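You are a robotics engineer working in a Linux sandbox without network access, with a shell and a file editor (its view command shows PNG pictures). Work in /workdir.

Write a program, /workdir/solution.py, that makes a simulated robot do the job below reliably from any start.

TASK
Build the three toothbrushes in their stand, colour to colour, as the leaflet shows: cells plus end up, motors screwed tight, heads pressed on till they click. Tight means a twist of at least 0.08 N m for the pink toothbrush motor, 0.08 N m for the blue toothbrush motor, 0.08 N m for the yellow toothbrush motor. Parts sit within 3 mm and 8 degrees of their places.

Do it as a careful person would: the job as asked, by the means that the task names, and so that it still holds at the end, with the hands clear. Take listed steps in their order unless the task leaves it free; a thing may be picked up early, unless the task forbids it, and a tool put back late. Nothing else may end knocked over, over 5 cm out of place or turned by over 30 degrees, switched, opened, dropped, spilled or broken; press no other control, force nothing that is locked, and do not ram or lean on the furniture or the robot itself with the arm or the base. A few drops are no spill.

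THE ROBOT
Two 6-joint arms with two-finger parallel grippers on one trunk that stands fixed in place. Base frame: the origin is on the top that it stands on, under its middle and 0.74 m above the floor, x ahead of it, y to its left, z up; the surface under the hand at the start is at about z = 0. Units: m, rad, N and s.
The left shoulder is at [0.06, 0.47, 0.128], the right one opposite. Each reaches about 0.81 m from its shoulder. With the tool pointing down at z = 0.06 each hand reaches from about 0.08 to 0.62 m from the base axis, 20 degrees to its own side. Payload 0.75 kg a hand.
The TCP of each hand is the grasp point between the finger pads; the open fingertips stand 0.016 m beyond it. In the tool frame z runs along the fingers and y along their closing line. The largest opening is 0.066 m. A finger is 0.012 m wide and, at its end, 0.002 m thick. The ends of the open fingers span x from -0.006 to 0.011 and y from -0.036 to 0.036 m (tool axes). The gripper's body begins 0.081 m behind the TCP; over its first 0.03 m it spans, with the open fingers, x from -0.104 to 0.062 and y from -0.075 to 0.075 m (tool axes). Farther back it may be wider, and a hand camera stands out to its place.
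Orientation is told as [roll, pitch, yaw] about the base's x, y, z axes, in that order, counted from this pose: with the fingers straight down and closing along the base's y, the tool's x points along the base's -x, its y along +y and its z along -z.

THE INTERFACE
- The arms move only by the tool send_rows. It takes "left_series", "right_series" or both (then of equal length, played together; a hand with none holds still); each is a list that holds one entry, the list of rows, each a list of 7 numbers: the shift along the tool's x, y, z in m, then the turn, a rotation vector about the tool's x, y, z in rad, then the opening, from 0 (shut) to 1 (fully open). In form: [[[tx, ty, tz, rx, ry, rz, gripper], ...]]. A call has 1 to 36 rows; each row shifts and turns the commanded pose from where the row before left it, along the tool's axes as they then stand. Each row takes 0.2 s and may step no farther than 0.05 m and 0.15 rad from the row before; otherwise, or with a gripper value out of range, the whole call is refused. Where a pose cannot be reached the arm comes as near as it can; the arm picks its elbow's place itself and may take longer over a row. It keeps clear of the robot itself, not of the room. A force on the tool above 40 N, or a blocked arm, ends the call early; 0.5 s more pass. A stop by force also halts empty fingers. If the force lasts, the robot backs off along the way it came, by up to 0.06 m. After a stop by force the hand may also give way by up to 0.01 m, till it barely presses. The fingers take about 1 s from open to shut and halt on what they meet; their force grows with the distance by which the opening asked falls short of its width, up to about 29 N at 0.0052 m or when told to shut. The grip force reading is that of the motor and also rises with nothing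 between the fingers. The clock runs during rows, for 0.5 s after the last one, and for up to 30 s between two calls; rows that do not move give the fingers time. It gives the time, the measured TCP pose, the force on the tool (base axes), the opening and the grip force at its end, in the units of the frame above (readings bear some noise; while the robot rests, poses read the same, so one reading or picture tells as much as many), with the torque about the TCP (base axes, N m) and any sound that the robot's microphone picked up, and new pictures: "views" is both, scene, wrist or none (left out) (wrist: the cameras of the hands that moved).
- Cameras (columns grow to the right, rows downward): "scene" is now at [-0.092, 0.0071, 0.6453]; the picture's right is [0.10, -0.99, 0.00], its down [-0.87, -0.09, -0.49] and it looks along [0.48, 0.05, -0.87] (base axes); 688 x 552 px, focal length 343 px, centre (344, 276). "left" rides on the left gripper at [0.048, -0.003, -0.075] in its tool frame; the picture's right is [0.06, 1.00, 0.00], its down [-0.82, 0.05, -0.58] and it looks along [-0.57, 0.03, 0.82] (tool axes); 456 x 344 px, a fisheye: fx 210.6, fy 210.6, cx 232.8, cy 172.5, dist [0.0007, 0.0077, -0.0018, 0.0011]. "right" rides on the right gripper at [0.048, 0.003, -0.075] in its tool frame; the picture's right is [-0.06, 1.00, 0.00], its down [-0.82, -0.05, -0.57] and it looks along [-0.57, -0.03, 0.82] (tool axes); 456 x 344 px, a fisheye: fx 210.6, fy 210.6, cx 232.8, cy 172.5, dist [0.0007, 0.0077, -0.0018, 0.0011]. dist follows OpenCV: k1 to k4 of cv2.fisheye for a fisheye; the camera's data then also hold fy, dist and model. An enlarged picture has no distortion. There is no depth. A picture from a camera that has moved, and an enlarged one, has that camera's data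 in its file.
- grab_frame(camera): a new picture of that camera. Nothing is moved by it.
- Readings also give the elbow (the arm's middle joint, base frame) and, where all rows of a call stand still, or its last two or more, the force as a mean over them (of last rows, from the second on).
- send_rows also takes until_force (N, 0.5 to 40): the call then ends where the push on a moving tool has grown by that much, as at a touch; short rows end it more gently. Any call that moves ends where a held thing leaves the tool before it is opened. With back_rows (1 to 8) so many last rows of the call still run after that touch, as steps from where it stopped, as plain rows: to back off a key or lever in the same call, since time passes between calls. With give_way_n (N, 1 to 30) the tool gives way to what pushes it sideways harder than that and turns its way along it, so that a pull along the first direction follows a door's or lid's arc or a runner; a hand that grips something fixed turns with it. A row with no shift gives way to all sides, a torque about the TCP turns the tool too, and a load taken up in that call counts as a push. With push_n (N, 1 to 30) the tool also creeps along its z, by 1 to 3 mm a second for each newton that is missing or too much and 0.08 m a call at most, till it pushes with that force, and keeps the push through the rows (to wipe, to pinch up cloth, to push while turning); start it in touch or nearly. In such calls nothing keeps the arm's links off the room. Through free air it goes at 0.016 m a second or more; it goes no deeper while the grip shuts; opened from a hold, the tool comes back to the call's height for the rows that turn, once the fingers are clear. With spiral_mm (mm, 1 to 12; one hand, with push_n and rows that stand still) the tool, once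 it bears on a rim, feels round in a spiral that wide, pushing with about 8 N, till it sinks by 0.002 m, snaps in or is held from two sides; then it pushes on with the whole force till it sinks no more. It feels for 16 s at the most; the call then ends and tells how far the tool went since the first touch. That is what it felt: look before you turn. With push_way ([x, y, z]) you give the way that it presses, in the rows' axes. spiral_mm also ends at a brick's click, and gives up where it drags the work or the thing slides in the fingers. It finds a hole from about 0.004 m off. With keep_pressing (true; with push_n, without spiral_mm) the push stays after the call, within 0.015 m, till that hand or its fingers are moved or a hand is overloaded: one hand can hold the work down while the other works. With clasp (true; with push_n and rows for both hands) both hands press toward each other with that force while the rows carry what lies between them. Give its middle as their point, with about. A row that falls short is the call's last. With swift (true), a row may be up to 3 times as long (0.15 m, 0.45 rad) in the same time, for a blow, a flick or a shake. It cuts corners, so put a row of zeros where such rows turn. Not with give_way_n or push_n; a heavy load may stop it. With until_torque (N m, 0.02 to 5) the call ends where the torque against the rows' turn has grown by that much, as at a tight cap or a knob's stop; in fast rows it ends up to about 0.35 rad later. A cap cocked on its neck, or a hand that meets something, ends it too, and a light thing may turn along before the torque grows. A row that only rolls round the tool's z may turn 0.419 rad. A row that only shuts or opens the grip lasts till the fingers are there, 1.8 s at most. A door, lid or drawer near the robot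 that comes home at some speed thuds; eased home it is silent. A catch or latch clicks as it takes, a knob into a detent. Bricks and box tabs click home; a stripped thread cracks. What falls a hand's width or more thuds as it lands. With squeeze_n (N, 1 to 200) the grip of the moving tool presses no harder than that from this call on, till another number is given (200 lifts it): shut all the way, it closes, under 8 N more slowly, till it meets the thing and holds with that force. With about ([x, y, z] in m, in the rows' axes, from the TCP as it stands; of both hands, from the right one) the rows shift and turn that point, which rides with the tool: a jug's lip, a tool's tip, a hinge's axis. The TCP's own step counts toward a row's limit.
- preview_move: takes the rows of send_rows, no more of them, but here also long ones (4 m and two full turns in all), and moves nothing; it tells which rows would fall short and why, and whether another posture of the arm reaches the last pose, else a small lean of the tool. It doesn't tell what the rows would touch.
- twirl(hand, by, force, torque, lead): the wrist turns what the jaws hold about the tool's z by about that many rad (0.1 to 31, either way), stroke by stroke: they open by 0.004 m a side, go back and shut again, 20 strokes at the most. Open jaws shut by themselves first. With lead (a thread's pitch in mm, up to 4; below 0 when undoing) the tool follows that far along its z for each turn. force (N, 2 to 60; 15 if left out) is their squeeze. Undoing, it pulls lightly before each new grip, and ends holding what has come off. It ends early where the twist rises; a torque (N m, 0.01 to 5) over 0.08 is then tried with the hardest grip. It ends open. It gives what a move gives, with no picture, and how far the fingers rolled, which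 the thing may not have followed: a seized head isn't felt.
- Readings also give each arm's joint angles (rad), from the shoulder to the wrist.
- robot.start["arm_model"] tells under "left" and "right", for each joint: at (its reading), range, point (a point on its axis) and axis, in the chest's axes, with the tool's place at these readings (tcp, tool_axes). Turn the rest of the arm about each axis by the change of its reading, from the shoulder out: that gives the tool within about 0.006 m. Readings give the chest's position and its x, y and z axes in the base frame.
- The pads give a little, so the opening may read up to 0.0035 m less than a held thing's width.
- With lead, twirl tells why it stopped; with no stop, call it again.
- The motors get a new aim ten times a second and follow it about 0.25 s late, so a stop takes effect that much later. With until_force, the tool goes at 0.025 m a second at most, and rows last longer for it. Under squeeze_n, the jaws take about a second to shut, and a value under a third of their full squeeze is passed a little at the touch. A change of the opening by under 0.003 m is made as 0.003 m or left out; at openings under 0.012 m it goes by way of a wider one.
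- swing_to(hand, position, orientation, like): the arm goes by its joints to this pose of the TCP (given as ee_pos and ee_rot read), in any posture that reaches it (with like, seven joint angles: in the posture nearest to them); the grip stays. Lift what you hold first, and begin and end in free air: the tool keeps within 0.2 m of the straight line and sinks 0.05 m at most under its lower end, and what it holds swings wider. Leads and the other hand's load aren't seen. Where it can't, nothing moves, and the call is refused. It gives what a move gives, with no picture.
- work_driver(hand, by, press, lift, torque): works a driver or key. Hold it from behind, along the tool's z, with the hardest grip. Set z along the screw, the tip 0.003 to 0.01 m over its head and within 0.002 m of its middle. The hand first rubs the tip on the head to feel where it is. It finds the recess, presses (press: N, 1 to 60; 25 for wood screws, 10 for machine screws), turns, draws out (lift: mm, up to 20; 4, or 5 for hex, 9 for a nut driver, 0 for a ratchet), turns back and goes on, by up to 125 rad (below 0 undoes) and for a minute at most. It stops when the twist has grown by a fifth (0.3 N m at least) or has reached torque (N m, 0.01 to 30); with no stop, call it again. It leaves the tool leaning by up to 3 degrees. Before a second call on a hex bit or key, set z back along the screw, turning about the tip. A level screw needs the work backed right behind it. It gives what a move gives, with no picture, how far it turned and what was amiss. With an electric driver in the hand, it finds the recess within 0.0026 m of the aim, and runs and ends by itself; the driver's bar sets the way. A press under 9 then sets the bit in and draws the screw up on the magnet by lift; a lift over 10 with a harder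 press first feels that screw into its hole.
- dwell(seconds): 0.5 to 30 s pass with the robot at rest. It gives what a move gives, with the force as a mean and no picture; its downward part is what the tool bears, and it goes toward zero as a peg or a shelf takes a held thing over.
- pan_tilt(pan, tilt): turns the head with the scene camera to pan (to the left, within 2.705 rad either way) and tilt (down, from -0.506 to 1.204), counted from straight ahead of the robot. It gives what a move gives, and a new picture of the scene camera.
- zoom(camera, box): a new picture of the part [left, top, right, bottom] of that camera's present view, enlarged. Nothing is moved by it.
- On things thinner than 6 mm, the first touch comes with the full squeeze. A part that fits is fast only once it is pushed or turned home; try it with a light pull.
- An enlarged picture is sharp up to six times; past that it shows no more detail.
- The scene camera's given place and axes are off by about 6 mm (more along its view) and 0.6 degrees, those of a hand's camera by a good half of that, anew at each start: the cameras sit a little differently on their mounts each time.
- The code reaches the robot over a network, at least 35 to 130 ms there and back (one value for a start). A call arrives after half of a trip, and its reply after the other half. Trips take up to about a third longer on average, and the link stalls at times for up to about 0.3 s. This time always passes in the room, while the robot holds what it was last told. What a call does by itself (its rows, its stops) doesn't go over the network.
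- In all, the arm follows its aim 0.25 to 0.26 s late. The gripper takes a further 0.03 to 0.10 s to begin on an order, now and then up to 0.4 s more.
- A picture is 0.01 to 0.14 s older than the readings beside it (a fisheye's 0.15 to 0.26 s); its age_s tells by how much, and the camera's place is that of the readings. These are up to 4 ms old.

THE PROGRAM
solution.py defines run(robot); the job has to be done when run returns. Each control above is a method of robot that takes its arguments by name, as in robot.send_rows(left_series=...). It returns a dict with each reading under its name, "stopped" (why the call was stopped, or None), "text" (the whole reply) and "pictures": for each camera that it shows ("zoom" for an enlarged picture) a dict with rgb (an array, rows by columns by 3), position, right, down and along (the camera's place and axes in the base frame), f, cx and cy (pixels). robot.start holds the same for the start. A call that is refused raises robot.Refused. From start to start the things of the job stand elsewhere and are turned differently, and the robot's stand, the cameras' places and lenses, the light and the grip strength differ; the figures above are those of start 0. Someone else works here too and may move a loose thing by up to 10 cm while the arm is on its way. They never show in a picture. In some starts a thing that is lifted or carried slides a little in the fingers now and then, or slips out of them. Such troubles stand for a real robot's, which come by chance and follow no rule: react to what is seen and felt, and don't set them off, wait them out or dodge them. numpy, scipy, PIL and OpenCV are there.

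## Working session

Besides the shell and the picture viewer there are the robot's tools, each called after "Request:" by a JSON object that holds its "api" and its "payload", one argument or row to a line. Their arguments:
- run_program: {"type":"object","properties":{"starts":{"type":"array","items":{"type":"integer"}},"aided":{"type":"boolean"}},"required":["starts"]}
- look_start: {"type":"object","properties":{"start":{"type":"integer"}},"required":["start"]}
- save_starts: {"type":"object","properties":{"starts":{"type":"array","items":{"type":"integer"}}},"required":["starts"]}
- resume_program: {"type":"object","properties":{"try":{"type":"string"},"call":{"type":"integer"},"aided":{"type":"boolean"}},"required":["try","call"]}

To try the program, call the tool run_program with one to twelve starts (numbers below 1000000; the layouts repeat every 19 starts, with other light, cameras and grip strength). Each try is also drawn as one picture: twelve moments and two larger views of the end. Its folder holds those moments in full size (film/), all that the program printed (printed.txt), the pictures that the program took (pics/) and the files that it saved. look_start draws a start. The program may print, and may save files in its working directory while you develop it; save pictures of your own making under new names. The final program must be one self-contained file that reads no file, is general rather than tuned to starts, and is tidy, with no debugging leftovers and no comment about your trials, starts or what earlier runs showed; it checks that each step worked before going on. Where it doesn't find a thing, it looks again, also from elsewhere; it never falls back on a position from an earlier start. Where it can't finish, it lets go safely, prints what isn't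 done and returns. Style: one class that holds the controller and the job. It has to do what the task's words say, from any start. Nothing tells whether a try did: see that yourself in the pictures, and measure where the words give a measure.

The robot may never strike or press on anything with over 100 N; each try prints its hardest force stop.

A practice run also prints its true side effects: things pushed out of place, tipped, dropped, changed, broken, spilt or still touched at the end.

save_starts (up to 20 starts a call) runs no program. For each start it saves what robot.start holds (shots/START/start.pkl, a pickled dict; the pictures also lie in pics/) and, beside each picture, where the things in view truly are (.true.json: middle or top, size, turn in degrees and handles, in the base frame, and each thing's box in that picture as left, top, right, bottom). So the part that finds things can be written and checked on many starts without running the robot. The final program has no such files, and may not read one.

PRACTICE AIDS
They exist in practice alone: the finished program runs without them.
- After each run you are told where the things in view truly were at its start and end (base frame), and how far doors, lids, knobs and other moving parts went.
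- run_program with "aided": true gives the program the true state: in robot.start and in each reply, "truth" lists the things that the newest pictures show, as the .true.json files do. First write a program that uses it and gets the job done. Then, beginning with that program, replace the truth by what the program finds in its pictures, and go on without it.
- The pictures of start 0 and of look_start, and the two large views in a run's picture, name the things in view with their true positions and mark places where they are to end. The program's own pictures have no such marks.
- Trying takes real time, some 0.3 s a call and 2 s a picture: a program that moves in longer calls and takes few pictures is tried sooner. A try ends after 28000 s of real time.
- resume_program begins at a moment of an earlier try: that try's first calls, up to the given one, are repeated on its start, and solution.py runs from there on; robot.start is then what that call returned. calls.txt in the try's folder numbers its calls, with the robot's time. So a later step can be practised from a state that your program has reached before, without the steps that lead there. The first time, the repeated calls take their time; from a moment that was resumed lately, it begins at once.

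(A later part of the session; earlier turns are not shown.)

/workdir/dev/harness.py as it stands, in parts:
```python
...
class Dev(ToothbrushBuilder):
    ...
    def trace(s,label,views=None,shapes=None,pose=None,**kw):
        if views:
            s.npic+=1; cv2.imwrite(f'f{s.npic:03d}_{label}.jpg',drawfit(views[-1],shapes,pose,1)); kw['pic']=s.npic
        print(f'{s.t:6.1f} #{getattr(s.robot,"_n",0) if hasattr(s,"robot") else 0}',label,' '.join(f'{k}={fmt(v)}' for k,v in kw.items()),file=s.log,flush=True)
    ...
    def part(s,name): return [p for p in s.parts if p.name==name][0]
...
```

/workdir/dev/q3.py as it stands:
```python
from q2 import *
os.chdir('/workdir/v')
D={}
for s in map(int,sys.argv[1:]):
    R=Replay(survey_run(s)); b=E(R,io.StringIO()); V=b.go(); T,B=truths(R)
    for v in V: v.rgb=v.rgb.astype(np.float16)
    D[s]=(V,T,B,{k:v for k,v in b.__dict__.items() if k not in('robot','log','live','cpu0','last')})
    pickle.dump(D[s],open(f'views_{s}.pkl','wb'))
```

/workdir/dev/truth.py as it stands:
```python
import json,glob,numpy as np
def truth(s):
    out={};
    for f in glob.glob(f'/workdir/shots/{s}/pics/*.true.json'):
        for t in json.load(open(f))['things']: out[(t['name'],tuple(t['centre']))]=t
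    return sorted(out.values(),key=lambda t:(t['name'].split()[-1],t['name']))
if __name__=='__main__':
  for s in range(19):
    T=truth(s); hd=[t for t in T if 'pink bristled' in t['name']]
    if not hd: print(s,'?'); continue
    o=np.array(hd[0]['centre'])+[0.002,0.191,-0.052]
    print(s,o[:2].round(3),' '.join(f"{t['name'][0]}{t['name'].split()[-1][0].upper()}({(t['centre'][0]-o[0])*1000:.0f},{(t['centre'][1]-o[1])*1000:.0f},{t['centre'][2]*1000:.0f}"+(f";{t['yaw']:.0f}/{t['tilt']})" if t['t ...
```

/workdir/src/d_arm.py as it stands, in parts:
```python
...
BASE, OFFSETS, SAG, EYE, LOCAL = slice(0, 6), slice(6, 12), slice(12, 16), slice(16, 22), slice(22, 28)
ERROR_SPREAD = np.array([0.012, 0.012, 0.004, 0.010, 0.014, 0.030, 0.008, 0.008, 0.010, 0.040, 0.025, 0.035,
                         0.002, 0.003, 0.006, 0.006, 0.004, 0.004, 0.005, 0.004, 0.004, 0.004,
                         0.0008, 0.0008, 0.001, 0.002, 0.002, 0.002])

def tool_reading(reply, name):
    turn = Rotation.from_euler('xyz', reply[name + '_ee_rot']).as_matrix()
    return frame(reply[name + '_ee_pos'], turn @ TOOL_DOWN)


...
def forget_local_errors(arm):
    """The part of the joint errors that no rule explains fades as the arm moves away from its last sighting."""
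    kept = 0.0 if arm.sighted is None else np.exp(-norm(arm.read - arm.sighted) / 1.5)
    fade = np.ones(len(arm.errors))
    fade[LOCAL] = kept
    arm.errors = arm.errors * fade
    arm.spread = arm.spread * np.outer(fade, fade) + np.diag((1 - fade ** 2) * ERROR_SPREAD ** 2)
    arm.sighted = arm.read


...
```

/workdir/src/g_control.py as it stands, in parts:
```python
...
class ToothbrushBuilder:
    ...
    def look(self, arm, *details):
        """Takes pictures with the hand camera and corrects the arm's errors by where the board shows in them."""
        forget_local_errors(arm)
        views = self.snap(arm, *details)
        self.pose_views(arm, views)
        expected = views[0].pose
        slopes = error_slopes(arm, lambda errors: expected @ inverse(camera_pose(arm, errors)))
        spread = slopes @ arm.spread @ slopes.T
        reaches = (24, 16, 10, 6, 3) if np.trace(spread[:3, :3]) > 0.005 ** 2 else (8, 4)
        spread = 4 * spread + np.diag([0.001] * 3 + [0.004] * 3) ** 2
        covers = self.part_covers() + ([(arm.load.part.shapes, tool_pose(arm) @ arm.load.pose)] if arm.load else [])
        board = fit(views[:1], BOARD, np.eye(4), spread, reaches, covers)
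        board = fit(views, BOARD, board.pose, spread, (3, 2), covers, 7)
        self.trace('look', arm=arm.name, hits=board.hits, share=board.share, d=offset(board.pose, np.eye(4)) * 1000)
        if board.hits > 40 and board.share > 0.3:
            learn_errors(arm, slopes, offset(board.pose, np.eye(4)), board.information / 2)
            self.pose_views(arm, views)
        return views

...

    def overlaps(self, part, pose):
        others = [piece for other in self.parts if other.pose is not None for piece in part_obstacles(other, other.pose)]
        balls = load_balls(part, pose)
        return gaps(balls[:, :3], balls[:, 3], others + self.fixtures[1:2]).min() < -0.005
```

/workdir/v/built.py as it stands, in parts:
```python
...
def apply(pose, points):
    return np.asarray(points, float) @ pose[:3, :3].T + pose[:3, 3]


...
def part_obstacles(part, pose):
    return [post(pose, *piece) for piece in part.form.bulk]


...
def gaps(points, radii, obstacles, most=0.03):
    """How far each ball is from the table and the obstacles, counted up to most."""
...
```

```bash
cd /workdir; cat dev/exp.py dev/exp1.py dev/exp2.py dev/exp4.py dev/lib.py dev/sheet.py; python3 dev/truth.py
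```

```text
"""aided experiment base"""
from core import *
from lib import Logger
import time,pickle
def truth_pose(t,B):
    c=apply(inverse(B),t['centre']); L=t['size'][2]; kind=t['name'].split()[-1]
    yaw,tilt=np.radians(t['yaw']),np.radians(t['tilt'])
    if t['tilt'] in(0,180): R=rotation(Z*(yaw+np.pi/2))
    else: R=rotation(Z*yaw)@rotation(Y*tilt)
    return frame(c,R)@frame((0.002 if kind=='head' else 0,0,-L/2))
class Exp(ToothbrushBuilder):
    def __init__(s,robot):
        s.log=open('trace.txt','w'); s.t=0; s.npic=0
        if 'left' not in robot.start['pictures']:
            for h in('left','right'): robot.start['pictures'][h]=robot.grab_frame(camera=h)['pictures'][h]
        super().__init__(Logger(robot))
        hd=[t for t in robot.start['truth'] if 'pink bristled' in t['name']][0]['centre']; s.B=frame((hd[0]+0.002,hd[1]+0.191,0))
        for arm in s.arms: arm.base=inverse(s.B)
        for t in robot.start['truth']:
            kind=t['name'].split()[-1]
            for p in s.parts:
                if p.kind==kind and p.pose is None and (kind=='cell' or t['name'].startswith(COLOUR_NAMES[p.colour])): p.pose=truth_pose(t,s.B); break
        s.surroundings=[prism(frame((0.118,0,0),rotation(Y*0.47))@frame((0.04,0,0.15)),(0.04,0.24,0.15)),post(frame((0.118,-0.421,0)),0.08,0,0.065)]
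    def note(s,reply):
        s.t=reply['t']; s.last=reply
        if reply.get('stopped'): s.trace('STOP',why=reply['stopped'])
        return super().note(reply)
    def trace(s,what,views=None,shapes=None,pose=None,**kw):
        f=lambda v:np.array2string(v,precision=1) if isinstance(v,np.ndarray) else f'{v:.3g}' if isinstance(v,float) else str(v)
        if views:
            s.npic+=1; cv2.imwrite(f'f{s.npic:03d}_{what}.jpg',drawfit(views[-1],shapes,pose,1.5)); kw['pic']=s.npic
        print(f'{s.t:6.1f} #{getattr(s.robot,"_n",0) if hasattr(s,"robot") else 0}',what,' '.join(f'{k}={f(v)}' for k,v in kw.items()),file=s.log,flush=True)
    def send(s,arm,rows,**kw):
        before=arm.read; r=super().send(arm,rows,**kw)
        with open('moves.pkl','ab') as f: pickle.dump((arm.name,before,arm.read,arm.aim,arm.way.copy(),len(rows),kw,links(arm,arm.read).loads,r['stopped']),f)
        return r
    def extra(s,r): return {k:v for k,v in r.items() if not k.startswith(('left_','right_','chest','head')) and k not in('t','text','truth','pictures')}
    def part(s,name): return [p for p in s.parts if p.name==name][0]
import sys; sys.path.insert(0,'/workdir/dev')
from exp import *
def corners(p,pose): return apply(pose,np.vstack([s.points for s in p.shapes]))
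class E(Exp):
    def tr(s,name):
        r=s.robot.grab_frame(camera='scene')
        return [(apply(inverse(s.B),t['centre'])*1000).round().tolist()+[t['yaw'],t['tilt']] for t in r['truth'] if t['name'].split()[-1]==name.split()[-1] and (name[0]=='d' or t['name'][0]==name[0]) and abs(t['centre'][0]-s.B[0,3])<0.02 and abs(t['centre'][1]-s.B[1,3])<0.08]
    def refit(s,p,views,sd):
        f=fit(views,p.shapes,p.pose,np.diag(sd)**2,(16,8,4,3,2),[(BOARD,np.eye(4))]+s.part_covers([p]),4)
        s.trace('refit',views,p.shapes,f.pose,part=p.name,share=f.share,d=offset(f.pose,p.pose)*1000,at=f.pose[:3,3]*1000)
        if f.share>0.35: p.pose=f.pose
    def take(s,p,plan):
        arm=plan.arm; back=frame(-plan.backoff*Z)
        arm.grip=(plan.width+0.013)/FULL_OPENING
        assert s.travel(arm,joints_for(arm,p.pose@plan.grasp@back),still=2)
        views=s.look(arm,corners(p,p.pose)); s.refit(p,views,[.004,.004,.0003,.004,.004,0.05 if p.kind in('handle','head') else 1e-4])
        G=p.pose@plan.grasp
        s.slide(arm,G@back); s.slide(arm,G@frame(-0.004*Z)); s.trace('near',d=offset(tool_pose(arm),G@frame(-0.004*Z))*1000)
        s.slide(arm,G); s.trace('at',d=offset(tool_pose(arm),G)*1000)
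        s.settle(arm,G,within=0.0008); s.trace('settled',d=offset(tool_pose(arm),G)*1000)
        r=s.set_grip(arm,0); s.trace('shut',op=arm.opening*1000,f=r[arm.name+'_gripper_force'],d=offset(tool_pose(arm),G)*1000)
        arm.load=Record(part=p,pose=inverse(tool_pose(arm))@p.pose); p.pose=None
        s.slide(arm,shifted(tool_pose(arm),0.03*Z)); s.trace('lifted',op=arm.opening*1000)
    def put(s,plan,entry,on=None,depth=0.05):
        arm=plan.arm; p=arm.load.part; goal=plan.goal.copy(); goal[2,3]=entry+0.012
        assert s.travel(arm,joints_for(arm,goal@inverse(arm.load.pose)),still=2)
        for k in range(2):
            views=s.look(arm,np.vstack([corners(p,tool_pose(arm)@arm.load.pose),goal[:3,3]-0.025*Z])); s.measure_load(arm,views)
            if on is not None:
                for v in views: v.covers=v.covers+[(p.shapes,tool_pose(arm)@arm.load.pose)]
                s.refit(on,views,[.0005,.0005,.0003,.008,.008,1e-4]); top=apply(on.pose,on.form.length*Z); goal[:2,3]=top[:2]
            s.trace('hover',d=offset(tool_pose(arm)@arm.load.pose,goal)*1000)
            goal[2,3]=entry+0.004; T=goal@inverse(arm.load.pose)
            for j in range(4):
                s.slide(arm,T); d=offset(tool_pose(arm)@arm.load.pose,goal); s.trace('  fix',d=d*1000)
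                if norm(d[:2])<0.0004: break
        for j in range(int(depth/0.004)):
            goal[2,3]-=0.004; 
            r=s.descend(arm,goal@inverse(arm.load.pose),T); T=goal@inverse(arm.load.pose)
            d=offset(tool_pose(arm)@arm.load.pose,goal); s.trace('  down',z=(goal[2,3]+d[2])*1000,d=d*1000,F=np.array(r[arm.name+'_contact_force']),snd=r.get('sound'))
            if d[2]>0.005 or r['stopped']: break
        s.measure_load(arm,s.look(arm,corners(p,tool_pose(arm)@arm.load.pose)))
    def descend(s,arm,T,T0):
        read=arm.read; arm.read=read_joints(arm,joints_for(arm,T0)); rows=s.rows_along(arm,joints_for(arm,T)[None],0.01); arm.read=read
        return s.send(arm,rows)
    def release(s,plan):
        arm=plan.arm; p=arm.load.part; p.pose=tool_pose(arm)@arm.load.pose
        s.slide(arm,tool_pose(arm),touching=True)
        s.set_grip(arm,plan.width+0.008); arm.load=None
        s.slide(arm,tool_pose(arm)@frame(-plan.backoff*Z),still=2)
        s.refit(p,s.look(arm,corners(p,p.pose)),[.001,.001,.006,.02,.02,0.05 if p.kind in('handle','head') else 1e-4]); s.trace('truth',t=s.tr(p.name))
    def plan(s,p,z):
        P=[plan_transfer(a,p,frame((0,-0.062,z)),p.form.turns,0.04,s.obstacles(a,[p])) for a in s.arms]; P=[x for x in P if x]
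        if not P: return None
        plan=min(P,key=lambda x:x.cost); s.trace('PLAN',part=p.name,arm=plan.arm.name,lean=np.degrees(plan.lean),cost=plan.cost)
        for a in s.arms:
            if a is not plan.arm and abs(true_joints(a)-s.rest_joints(a)).max()>0.1: assert s.travel(a,s.rest_joints(a))
        return plan
    def go(s):
        for arm in s.arms: s.align_aim(arm); s.calibrate_eye(arm)
        for arm in s.arms:
            s.follow(arm,[swing(true_joints(arm),s.rest_joints(arm))],still=2); s.look(arm)
        h=s.part('yellow handle'); plan=s.plan(h,0.02); s.take(h,plan); s.put(plan,0.05); s.release(plan)
        c=min([p for p in s.parts if p.kind=='cell' and p.pose is not None],key=lambda p:abs(p.pose[1,3])); top=h.pose[2,3]+0.07
        plan=s.plan(c,top-0.03); s.take(c,plan); s.put(plan,top,h,0.036); s.release(plan)
        m=s.part('yellow motor'); plan=s.plan(m,top); s.take(m,plan); s.put(plan,max(top,c.pose[2,3]+0.05),h,0.04); s.release(plan)
def run(robot):
    E(robot).go()
import sys; sys.path.insert(0,'/workdir/dev')
from exp1 import *
class F(E):
    def put(s,plan,entry,on=None,force=8,spiral=3):
        arm=plan.arm; p=arm.load.part; goal=plan.goal.copy(); goal[2,3]=max(entry,0.107*(p.kind=='motor'))+0.012
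        assert s.travel(arm,joints_for(arm,goal@inverse(arm.load.pose)),still=2)
        views=s.look(arm,np.vstack([corners(p,tool_pose(arm)@arm.load.pose),goal[:3,3]-0.025*Z])); s.measure_load(arm,views)
        if on is not None:
            for v in views: v.covers=v.covers+[(p.shapes,tool_pose(arm)@arm.load.pose)]
            s.refit(on,views,[.0005,.0005,.0003,.008,.008,1e-4]); top=apply(on.pose,on.form.length*Z); goal[:2,3]=top[:2]
        for dz in (0.013*(p.kind=='motor')+0.007,0.003):
            goal[2,3]=entry+dz; s.slide(arm,goal@inverse(arm.load.pose)); s.trace('  fix',d=offset(tool_pose(arm)@arm.load.pose,goal)*1000)
        s.push(arm,goal,force,spiral)
        s.measure_load(arm,s.look(arm,corners(p,tool_pose(arm)@arm.load.pose)))
    def push(s,arm,goal,force,spiral,n=3):
        r=s.send(arm,[[0.]*6+[arm.grip]]*n,push_n=force,push_way=(tool_pose(arm)[:3,:3].T@-Z).tolist(),**({'spiral_mm':spiral} if spiral else {})); arm.aim=None
        P=tool_pose(arm)@arm.load.pose
        s.trace('pushed',z=P[2,3]*1000,d=offset(P,goal)*1000,F=np.array(r[arm.name+'_contact_force']),op=arm.opening*1000,x=s.extra(r))
    def release(s,plan):
        arm=plan.arm; p=arm.load.part; p.pose=tool_pose(arm)@arm.load.pose
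        s.set_grip(arm,plan.width+0.008); arm.load=None; s.trace('opened',d=offset(tool_pose(arm)@inverse(plan.grasp),p.pose)*1000)
        s.slide(arm,tool_pose(arm)@frame(-plan.backoff*Z)); s.align_aim(arm); s.robot.dwell(seconds=0.5)
        s.refit(p,s.look(arm,corners(p,p.pose)),[.001,.001,.006,.02,.02,0.05 if p.kind in('handle','head') else 1e-4]); s.trace('truth',t=s.tr(p.name))
    def screw(s,m):
        arm=s.arms[1]; G=min((m.pose@grasp_pose(m.form,0.028,t,0) for t in ALL_ROUND),key=lambda T:abs(joints_for(arm,T)[5]))
        arm.grip=0.036/FULL_OPENING; assert s.travel(arm,joints_for(arm,G@frame((PAD_X,0,-0.07))),still=2)
        s.refit(m,s.look(arm,corners(m,m.pose)),[.0005,.0005,.002,.02,.02,1e-4])
        G=frame(apply(m.pose,0.028*Z),turn_onto(G[:3,2],-Z)@G[:3,:3])@frame(-0.009*Z); s.slide(arm,G); s.settle(arm,G,tries=2); s.trace('at',d=offset(tool_pose(arm),G)*1000,q=arm.read)
        for k in range(3):
            r=s.note(s.robot.twirl(hand=arm.name,by=6.3,force=15,torque=0.1,lead=2)); arm.aim=None; arm.grip=arm.opening/FULL_OPENING
            s.trace('twirled',d=offset(tool_pose(arm),G)*1000,op=arm.opening*1000,x=s.extra(r),T=np.array(r[arm.name+'_ft_torque'])*1000); s.trace('truth',t=s.tr(m.name))
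        s.slide(arm,tool_pose(arm)@frame(-0.07*Z)); s.align_aim(arm); s.robot.dwell(seconds=0.5)
        s.refit(m,s.look(arm,corners(m,m.pose)),[.001,.001,.006,.02,.02,1e-4])
    def grips(s):
        arm=s.arms[0]; p=s.part('pink handle')
        for ang in (0,15,30,45,-15,90,75,7,-7):
            G=min((p.pose@grasp_pose(p.form,0.05,np.radians(ang)+t,0) for t in HALF_TURNS),key=lambda T:abs(joints_for(arm,T)[5]))
            arm.grip=0.04/FULL_OPENING; assert s.travel(arm,joints_for(arm,G@frame(-0.045*Z)),still=2); g=inverse(p.pose)@G
            s.refit(p,s.look(arm,corners(p,p.pose)),[.002,.002,.0003,.004,.004,0.2]); G=p.pose@g
            s.slide(arm,G); s.settle(arm,G,within=0.0008,tries=2); o=[]
            for sq in (3,200): s.set_grip(arm,0,squeeze_n=sq); s.note(s.robot.dwell(seconds=0.6)); o.append(arm.opening*1000)
            arm.load=Record(part=p,pose=inverse(tool_pose(arm))@p.pose); s.slide(arm,shifted(G,0.006*Z),still=2)
            s.trace('GRIP',ang=ang,o=np.array(o)); s.measure_load(arm,s.look(arm,corners(p,p.pose)))
            s.slide(arm,G); p.pose=tool_pose(arm)@arm.load.pose; p.pose=frame([*p.pose[:2,3],0.014],turn_onto(p.pose[:3,2],Z)@p.pose[:3,:3]); arm.load=None
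            s.set_grip(arm,0.04); s.slide(arm,G@frame(-0.045*Z))
    def go(s):
        for arm in s.arms: s.align_aim(arm); s.calibrate_eye(arm)
        for arm in s.arms:
            s.follow(arm,[swing(true_joints(arm),s.rest_joints(arm))],still=2); s.look(arm)
        if abs(s.part('pink handle').pose[1,3]-0.207)<0.002: return s.grips()
        FORMS['cell'].grips=[(0.044,0.014,ALL_ROUND)]; FORMS['handle'].grips=[(0.05,0.024,np.radians(np.arange(15,360,30)))]
        h=s.part('yellow handle'); plan=s.plan(h,0.026); s.take(h,plan); s.put(plan,0.05); s.release(plan)
        c=min([p for p in s.parts if p.kind=='cell' and p.pose is not None],key=lambda p:abs(p.pose[1,3]))
        plan=s.plan(c,0.062); s.take(c,plan); s.put(plan,0.096,h,6); s.release(plan)
        m=s.part('yellow motor'); plan=s.plan(m,0.092); s.take(m,plan); s.put(plan,0.096,h,8); s.release(plan); s.screw(m)
        r=s.part('yellow ring'); plan=s.plan(r,0.149); s.take(r,plan); s.put(plan,m.pose[2,3]+0.082,m,4); s.release(plan)
        d=s.part('yellow head'); plan=s.plan(d,0.157); s.take(d,plan); s.put(plan,m.pose[2,3]+0.082,m,25); s.release(plan)
def run(robot):
    F(robot).go()
import sys; sys.path.insert(0,'/workdir/dev')
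from exp3 import *
class H(G):
    def aimto(s,arm,aim,n=1,**kw):
        rows=[]
        for a in np.linspace(arm.aim,aim,n+1)[1:]:
            rows.append([*offset(inverse(links(arm,arm.aim).tool)@links(arm,a).tool,np.eye(4)).tolist(),arm.grip]); arm.aim=a
        return s.send(arm,rows,**kw)
    def go(s):
        arm=s.arms[1]; s.set_grip(arm,0.066); s.robot.dwell(seconds=1); s.align_aim(arm); s.robot.dwell(seconds=0.5); s.calibrate_eye(arm)
        s.follow(arm,[raised(arm,true_joints(arm),0.06)]); s.follow(arm,[swing(true_joints(arm),s.rest_joints(arm))],still=2); s.look(arm); s.look(arm)
        m=s.part('yellow motor'); d=s.part('yellow head'); ring=s.part('yellow ring'); rp=ring.pose; ring.pose=None
        FORMS['head'].grips=[(0.012,0.014,ALL_ROUND)]
        plan=plan_transfer(arm,d,frame((0,-0.062,0.157)),d.form.turns,0.04,s.obstacles(arm,[d])); s.trace('PLAN',lean=plan.lean,cost=plan.cost,g=plan.grasp[:3,0])
        s.take(d,plan); goal=plan.goal.copy(); goal[2,3]=0.20
        assert s.travel(arm,joints_for(arm,goal@inverse(arm.load.pose)),still=2)
        q=true_joints(arm); q2=q.copy(); q2[4]-=1.5; q2[5]=0; q2[1]-=0.2
        s.follow(arm,[swing(q,q2)],still=2)
        for cam in('scene','left'):
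            p=s.robot.grab_frame(camera=cam)['pictures'][cam]; v=make_view(p,np.ones(3),inverse(s.B)@told_pose(p)); c=project(v,(tool_pose(arm)@arm.load.pose)[:3,3]); h=60 if cam=='scene' else 40
            try: s.robot.zoom(camera=cam,box=[int(c[0]-h),int(c[1]-h),int(c[0]+h),int(c[1]+h)])
            except Exception as e: s.trace('nozoom',c=c)
        s.follow(arm,[swing(q2,q)],still=2); s.align_aim(arm); s.trace('ramp start')
        D=[]
        for j in range(6):
            n,st=((12,.003) if j==1 else (12,.002) if j==2 else (12,.001))
            for sg in [1]*n+[-1]*(n+3):
                r=s.aimto(arm,arm.aim+np.eye(6)[j]*sg*st); D.append((j,arm.aim,arm.read,np.array(r['right_joint angles'])[JOINTS],r['right_ee_pos'],r['right_ee_rot']))
        pickle.dump(D,open('D.pkl','wb'))
def run(robot):
    H(robot).go()
import numpy as np, time, pickle
from scipy.spatial.transform import Rotation as Rot
np.set_printoptions(precision=4,suppress=True,linewidth=200)
R0=np.diag([-1.,1,-1])
def pose(r,h):
    T=np.eye(4); T[:3,3]=r[h+'_ee_pos']; T[:3,:3]=Rot.from_euler('xyz',r[h+'_ee_rot']).as_matrix()@R0
    return T
def mk(p,yaw=0,tilt=0,side=0):
    T=np.eye(4); T[:3,3]=p
    T[:3,:3]=Rot.from_euler('ZYX',[yaw,tilt,side],degrees=True).as_matrix()@R0
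    return T
class Logger:
    def __init__(s,robot):
        s._r=robot; s.start=robot.start; s.Refused=robot.Refused; s._f=open('log.pkl','wb'); s._n=0; s._t0=time.time(); s._p=0
        s._dump('start',{},robot.start)
    def _dump(s,name,kw,r):
        d={k:v for k,v in r.items() if k!='pictures'}
        d['pictures']={c:{k:v for k,v in p.items() if k!='rgb'} for c,p in r.get('pictures',{}).items()}
        if d['pictures']:
            d['pic']=s._p; s._p+=1
        pickle.dump((s._n,name,kw,d,time.time()-s._t0),s._f); s._f.flush()
    def __getattr__(s,name):
        f=getattr(s._r,name)
        def g(**kw):
            s._n+=1
            r=f(**kw); s._dump(name,kw,r); return r
        return g
def load(run):
    out=[]
    with open(run+'/log.pkl','rb') as f:
        while True:
            try: out.append(pickle.load(f))
            except Exception: break
    return out
class Bot:
    def __init__(s,robot):
        s.r=Logger(robot); s.last=robot.start
        s.cmd={h:pose(s.last,h) for h in('left','right')}; s.grip={'left':1,'right':1}
    def rows(s,h,T,n=None):
        A=s.cmd[h]; d=T[:3,3]-A[:3,3]; w=Rot.from_matrix(A[:3,:3].T@T[:3,:3]).as_rotvec()
        m=int(max(1,np.ceil(np.linalg.norm(d)/0.045),np.ceil(np.linalg.norm(w)/0.145)))
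        if n is None: return m
        out=[]
        for i in range(n):
            R=A[:3,:3]@Rot.from_rotvec(w*i/n).as_matrix()
            out.append([*map(float,R.T@d/n),*map(float,w/n),float(s.grip[h])])
        s.cmd[h]=T.copy()
        return out
    def move(s,n=None,kw={},**goal):
        n=n or max(s.rows(h,T) for h,T in goal.items())
        s.last=s.r.send_rows(**{h+'_series':[s.rows(h,T,n)] for h,T in goal.items()},**kw)
        return s.last
import cv2,sys,numpy as np,os
def sheet(files,out,cols=4,w=456,h=344):
    ims=[]
    for f in files:
        im=cv2.imread(f) if isinstance(f,str) else f
        s=min(w/im.shape[1],h/im.shape[0])
        im=cv2.resize(im,None,fx=s,fy=s,interpolation=cv2.INTER_AREA if s<1 else cv2.INTER_CUBIC)
        c=np.zeros((h,w,3),np.uint8); c[:im.shape[0],:im.shape[1]]=im[:h,:w]
        if isinstance(f,str): cv2.putText(c,os.path.basename(f)[:-4],(3,14),0,0.5,(0,255,255),1)
        ims.append(c)
    while len(ims)%cols: ims.append(np.zeros((h,w,3),np.uint8))
    cv2.imwrite(out,np.vstack([np.hstack(ims[i:i+cols]) for i in range(0,len(ims),cols)]))
if __name__=='__main__':
    sheet(sys.argv[5:],sys.argv[1],int(sys.argv[2]),int(sys.argv[3]),int(sys.argv[4]))
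0 [0.231 0.02 ] tC(-28,159,39) tC(-30,191,39) tC(23,235,39) bH(117,381,12;-138/90) pH(60,191,49) yH(19,162,49) bM(54,68,26;148/90) pM(120,-260,12;32/99) yM(36,-200,26;-168/90) bR(-4,119,18) pR(-42,-166,18) yR(-60,-247,18)
1 [0.181 0.07 ] tC(-125,36,7;-89/90) tC(-8,198,39) tC(-18,310,7;1/90) bH(146,245,35) pH(60,191,49) yH(59,78,49) bM(70,-93,27;-151/90) pM(80,-292,21;-137/77) yM(84,-42,27;-144/90) bR(-48,-224,18) pR(-89,-78,18) yR(105,-238,4)
2 [ 0.181 -0.03 ] tC(-67,-26,39) tC(-91,195,39) tC(-79,288,25) bH(125,286,35) pH(14,186,49) yH(63,-42,49) bM(73,-111,27;150/90) pM(97,-251,27;49/90) yM(60,-191,55) bR(38,-232,18) pR(-65,99,18) yR(56,-306,4;118/180)
3 [0.231 0.02 ] tC(-81,-57,39) tC(8,202,39) tC(-54,279,39) bH(147,269,35) pH(74,92,49) yH(58,35,49) bM(76,-27,27;84/90) pM(-49,-211,27;-130/90) yM(85,-162,27;-133/90) bR(6,-286,8;4/90) pR(-94,-168,18) yR(-68,-266,18)
4 [ 0.181 -0.03 ] tC(-78,60,39) tC(37,257,39) tC(-83,292,25) bH(124,283,35) pH(60,191,49) yH(75,-1,49) bM(60,-135,55) pM(-143,-242,12;38/99) yM(74,-209,27;-149/90) bR(-89,-191,18) pR(-90,-52,18) yR(-38,-215,18)
5 [ 0.181 -0.03 ] tC(-92,-84,39) tC(5,196,39) tC(-67,261,39) bH(160,258,35) pH(62,85,49) yH(60,135,49) bM(32,-139,26;172/90) pM(-85,-185,27;-159/90) yM(60,-191,55) bR(-105,-240,4) pR(-123,-93,4) yR(-64,-227,18)
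6 [ 0.181 -0.03 ] tC(-54,36,39) tC(-104,199,25) tC(-13,278,39) bH(117,243,35) pH(22,207,49) yH(27,124,49) bM(49,-36,27;167/90) pM(60,-247,55) yM(33,-188,26;147/90) bR(-108,-194,4) pR(-109,16,8;-98/90) yR(-115,-246,4;146/180)
7 [0.181 0.02 ] tC(-92,118,39) tC(-7,220,39) tC(-108,242,25) bH(117,324,35) pH(60,191,49) yH(60,135,49) bM(73,-75,27;145/90) pM(48,-273,26;165/99) yM(58,-164,27;-111/90) bR(-56,-260,18) pR(-82,-157,18) yR(112,-258,4;-25/180)
8 [ 0.181 -0.03 ] tC(-121,-128,7;-84/90) tC(6,166,39) tC(-51,292,25) bH(131,252,35) pH(15,212,49) yH(64,4,49) bM(60,-135,55) pM(70,-307,12;-96/99) yM(60,-191,55) bR(-9,-278,18) pR(-146,-172,4) yR(-107,-237,8;-90/90)
9 [0.181 0.02 ] tC(-63,146,39) tC(-102,203,25) tC(-100,292,25) bH(144,268,12;78/90) pH(19,138,49) yH(64,2,49) bM(70,-99,27;-171/90) pM(88,-239,25;124/98) yM(60,-191,55) bR(62,-291,4) pR(-150,-168,4) yR(-91,-226,18)
10 [ 0.181 -0.03 ] tC(-57,158,39) tC(-30,191,39) tC(-8,233,39) bH(128,273,35) pH(60,191,49) yH(60,40,49) bM(57,-25,27;-128/90) pM(-163,-220,12;18/99) yM(66,-97,27;-153/90) bR(-3,-294,4) pR(-126,140,4) yR(-88,-270,18)
11 [ 0.181 -0.03 ] tC(-124,-12,7;-83/90) tC(-30,191,39) tC(-1,258,39) bH(66,335,12;-1/90) pH(66,56,49) yH(22,200,49) bM(83,-23,27;-89/90) pM(60,-247,55) yM(60,-191,55) bR(122,-268,4;-71/180) pR(-160,-168,4) yR(-25,-289,4)
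12 [ 0.181 -0.03 ] tC(-75,-154,39) tC(-69,197,39) tC(-37,309,7;0/90) bH(120,244,35) pH(19,201,49) yH(81,-91,49) bM(73,-10,26;171/90) pM(67,-297,20;-115/111) yM(73,-175,26;-127/90) bR(-60,-191,18) pR(-109,-110,4) yR(-117,-237,4;-151/180)
13 [0.231 0.02 ] tC(-54,113,39) tC(-23,209,39) tC(-122,236,7;87/90) bH(134,298,35) pH(82,87,49) yH(13,178,49) bM(34,-179,26;-179/90) pM(76,-275,26;76/90) yM(82,-83,26;-144/90) bR(-38,-211,18) pR(-83,11,18) yR(-3,-292,4)
14 [ 0.181 -0.03 ] tC(-83,92,39) tC(3,170,39) tC(-84,203,39) bH(83,365,12;162/90) pH(67,18,49) yH(81,163,49) bM(60,-135,55) pM(150,-282,12;168/99) yM(82,-183,27;-102/90) bR(-12,-294,4) pR(-69,127,18) yR(-91,-239,18)
15 [0.281 0.07 ] tC(-60,12,39) tC(-94,206,39) tC(-109,257,25) bH(158,294,12;87/90) pH(60,191,49) yH(75,-30,49) bM(60,-135,55) pM(74,-262,26;157/90) yM(60,-191,55) bR(-36,-196,18) pR(-55,139,18) yR(-94,-273,18)
16 [ 0.181 -0.03 ] tC(-81,3,39) tC(-42,218,39) tC(-93,238,39) bH(72,325,35) pH(63,55,49) yH(31,133,49) bM(68,-83,26;4/90) pM(178,-236,13;-177/90) yM(60,-191,55) bR(-60,-191,18) pR(-65,123,18) yR(-38,-255,18)
17 [ 0.181 -0.03 ] tC(-58,34,39) tC(-2,161,39) tC(-44,216,39) bH(109,289,35) pH(65,87,49) yH(23,216,49) bM(60,-43,27;146/90) pM(90,-300,11;-118/98) yM(64,-113,26;-108/90) bR(-84,-206,18) pR(-157,-154,4) yR(109,-266,8;-83/90)
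18 [ 0.181 -0.03 ] tC(-59,109,39) tC(-93,235,39) tC(-103,281,25) bH(89,261,49) pH(65,54,49) yH(27,177,49) bM(74,-59,27;-131/90) pM(62,-298,15;-126/85) yM(60,-191,55) bR(61,-227,18) pR(-134,-94,4) yR(-108,-185,4)
```

View /workdir/start0/pics/000_scene.png

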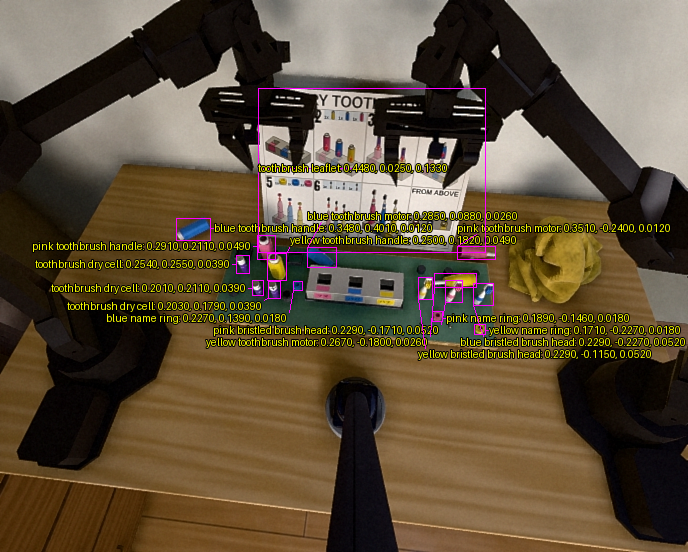

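```bash
cd /workdir; python3 - <<'E'
import re
p='src/g_control.py'; s=open(p).read()
old=s[s.index("    def overlaps(self"):]
new='''    def overlaps(self, part, pose):
        others = [piece for other in self.parts if other.pose is not None for piece in part_obstacles(other, other.pose)]
        axis = apply(pose, np.outer([0.2, 0.5, 0.8], part.form.length * Z))
        return gaps(np.maximum(axis, [-1, -1, 0.005]), 0.0, others + self.fixtures[1:2]).min() < 0.004

'''
s=s.replace(old,new)
s=s.replace('''        reaches = (24, 16, 10, 6, 3) if np.trace(spread[:3, :3]) > 0.005 ** 2 else (8, 4)
''','''        reaches = (24, 16, 10, 6, 3) if np.trace(spread[:3, :3]) > 0.005 ** 2 else (8, 5, 3)
''')
s=s.replace("board = fit(views, BOARD, board.pose, spread, (3, 2), covers, 7)","board = fit(views, BOARD, board.pose, spread, (8, 5, 3, 2), covers, 7)")
open(p,'w').write(s)
p='src/d_arm.py'; s=open(p).read()
s=s.replace('''np.diag((1 - fade ** 2) * ERROR_SPREAD ** 2)
''','''np.diag((1 - fade ** 2) * ERROR_SPREAD ** 2)
    arm.spread[BASE, BASE] += np.diag(BOARD_DRIFT ** 2)
''')
s=s.replace('''

def tool_reading''','''BOARD_DRIFT = np.array([0.0004, 0.0004, 0.0002, 0.0005, 0.0005, 0.001])


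def tool_reading''',1)
open(p,'w').write(s)
E
cat dev/q5.py; export OMP_NUM_THREADS=1; (python3 dev/q3.py 1 2 3 6 & python3 dev/q3.py 8 10 17 18; wait); python3 dev/q6.py
```

```text
from q2 import *
from sheet import sheet
V,T,B,st=getviews(int(sys.argv[1]))
sheet([drawfit(V[i],BOARD,np.eye(4),2,spacing=2,colour=(0,0,255)) for i in map(int,sys.argv[2:])],'/workdir/v/s.jpg',2,912,912)
1 0 0.77 [ 0.0201  0.0166  0.1012 -0.2123  0.3021  0.1086]
1 1 0.69 [ 0.8135 -0.2121  0.0746 -2.208   0.8638  4.2253]
1 2 0.52 [-0.026  -0.0069 -0.1067  0.5656 -0.1514 -0.0168]
1 3 0.79 [-0.6054  0.0448 -0.3836 -2.9065 -2.6037  2.0348]
1 4 0.52 [-0.2234 -0.1158 -0.2776 -4.2017  2.5396  1.9098]
2 0 0.66 [-0.0616 -0.1048 -0.1857 -0.4266  3.8336 -0.1784]
2 1 0.6 [-0.4144  0.1116 -0.693   3.8407  9.7449 -1.0876]
2 2 0.4 [-0.258   0.0482  0.1729  0.6568  4.7915 -0.8869]
2 3 0.74 [-0.4383  0.029  -0.4783 -3.8698  1.0598  1.9246]
2 4 0.54 [-0.1082 -0.1384 -0.0909 -3.3117  1.9076  0.8998]
3 0 0.79 [-0.028  -0.0018 -0.1097  0.9998  3.1608  0.2532]
3 1 0.62 [ 0.0364 -0.1682 -0.8875 -1.0523 11.2856  1.0735]
3 2 0.49 [ 0.011  -0.0514  0.5464 -1.6573  2.1129 -0.0732]
3 3 0.79 [-0.1509  0.0159 -0.0271 -1.4642  4.2657  0.441 ]
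3 4 0.54 [-0.1834 -0.0712 -0.1351 -2.2635  2.3039  1.4259]
6 0 0.71 [-0.1556 -0.0024 -0.3132  0.9814  9.4666  0.2727]
6 1 0.51 [-0.4786 -0.0989 -0.8887 -0.5583 10.0268 -0.7798]
6 2 0.38 [-0.3221  0.1402 -0.1547  1.9328  6.3774 -1.3388]
6 3 0.68 [-0.4121 -0.1289 -0.9243  0.3328 -2.757   0.1691]
6 4 0.49 [-0.0511  0.0566  0.3716  3.2468 -0.4996 -0.3483]
8 0 0.8 [ 0.0342  0.0023  0.0743  0.1159 -0.0135  0.1332]
8 1 0.6 [-0.0062 -0.0814 -0.4013  1.2699  1.7207  0.2711]
8 2 0.41 [-0.0741  0.1272 -0.1193  1.9613  2.019  -0.3121]
8 3 0.88 [-0.2051 -0.0785 -1.1631 -3.9982 -3.028   0.3135]
8 4 0.45 [-0.1108 -0.5593 -0.049   1.4446  0.655   0.9   ]
10 0 0.7 [ 0.0657 -0.2541 -0.1768 -0.2982  0.7935 -0.0927]
10 1 0.64 [-0.2948  0.0981 -0.5476  0.8492  4.6214 -0.5471]
10 2 0.45 [-0.2055  0.1355  0.0509  0.4586  2.8729 -0.3357]
10 3 0.77 [-0.4917  0.1519 -0.1429 -1.0189 -0.5551  1.8101]
10 4 0.55 [-0.1778 -0.117  -0.2084 -3.0837  2.7325  1.305 ]
17 0 0.7 [-0.0309 -0.0078 -0.098   0.0053  3.4563 -0.007 ]
17 1 0.56 [-0.1107 -0.3082 -0.2309  2.6803 13.4761 -0.8213]
17 2 0.4 [-0.2086  0.0361  0.2496  0.8488  5.9012 -1.0649]
17 3 0.76 [-0.5234  0.1309 -0.3885 -4.5113  1.8353  1.3091]
17 4 0.55 [-0.1182 -0.0638  0.0472 -1.4139  2.3654  0.8136]
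18 0 0.73 [ 0.0996 -0.0976 -0.1066 -0.0446 -0.0865 -0.1525]
18 1 0.58 [ 0.0784  0.042  -0.3278  0.8013  9.7875 -0.1662]
18 2 0.43 [-0.0672 -0.0067  0.223  -0.1147  3.324  -0.2663]
18 3 0.79 [-0.2208  0.0728 -0.535  -1.7988 -0.8653  0.723 ]
18 4 0.52 [-0.0895 -0.1581 -0.167  -3.5201  1.7675  0.5195]
scene stand +x:0.04~0.13(461) +y:-0.17~0.06(131) -x:-0.23~0.14(44) -y:-0.06~0.09(251)
scene rim +x:0.43~0.19(3) +y:0.08~0.37(120) -x:0.04~0.11(876) -y:0.08~0.14(95)
scene mat +x:0.52~0.62(675) +y:0.03~0.25(266) -x:0.15~0.13(829) -y:-0.11~0.20(146)
scene nest +x:0.13~0.75(427) +y:-0.05~0.83(296) -x:0.08~0.16(383) -y:0.00~0.25(390)
scene cup +x:0.01~0.09(243) +y:-0.04~0.14(285) -x:-0.01~0.11(285) -y:0.04~0.11(342)
scene peg +x:-0.26~0.33(155) +y:0.02~0.15(118) -x:0.10~0.12(151) -y:-0.07~0.34(150)
scene top +x:0.18~0.12(385) +y:0.13~0.11(168) -x:-0.18~0.18(384) -y:0.00~0.10(161)
scene front +x:-0.14~0.48(600) +y:-0.22~0.14(115) -x:-0.11~0.11(476) -y:-0.28~0.14(103)
hand stand +x:0.15~0.17(16) +y:0.03~0.04(23) -x:0.03~0.06(991) -y:0.00~0.03(213)
hand rim +x:0.19~0.62(17) +y:2.32~0.43(110) -x:0.44~0.87(151) -y:0.22~0.35(280)
hand mat +x:-0.07~0.10(513) +y:-0.00~0.08(413) -x:-0.04~0.11(664) -y:-0.00~0.05(355)
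hand nest +x:0.08~0.46(101) +y:0.38~1.04(149) -x:-0.63~0.85(338) -y:-0.11~0.86(252)
hand cup +x:0.06~0.24(117) +y:0.06~0.15(309) -x:0.00~0.09(345) -y:0.05~0.10(351)
hand peg +x:-0.17~0.32(109) +y:-0.15~0.54(118) -x:-0.05~0.15(181) -y:-0.03~0.13(148)
hand top +x:0.03~0.08(447) +y:0.03~0.10(230) -x:-0.01~0.22(444) -y:-0.03~0.22(179)
hand front
```

```bash
cd /workdir; export OMP_NUM_THREADS=1; python3 dev/q5.py 17 3 4 5 6
```

```text
(no output)
```

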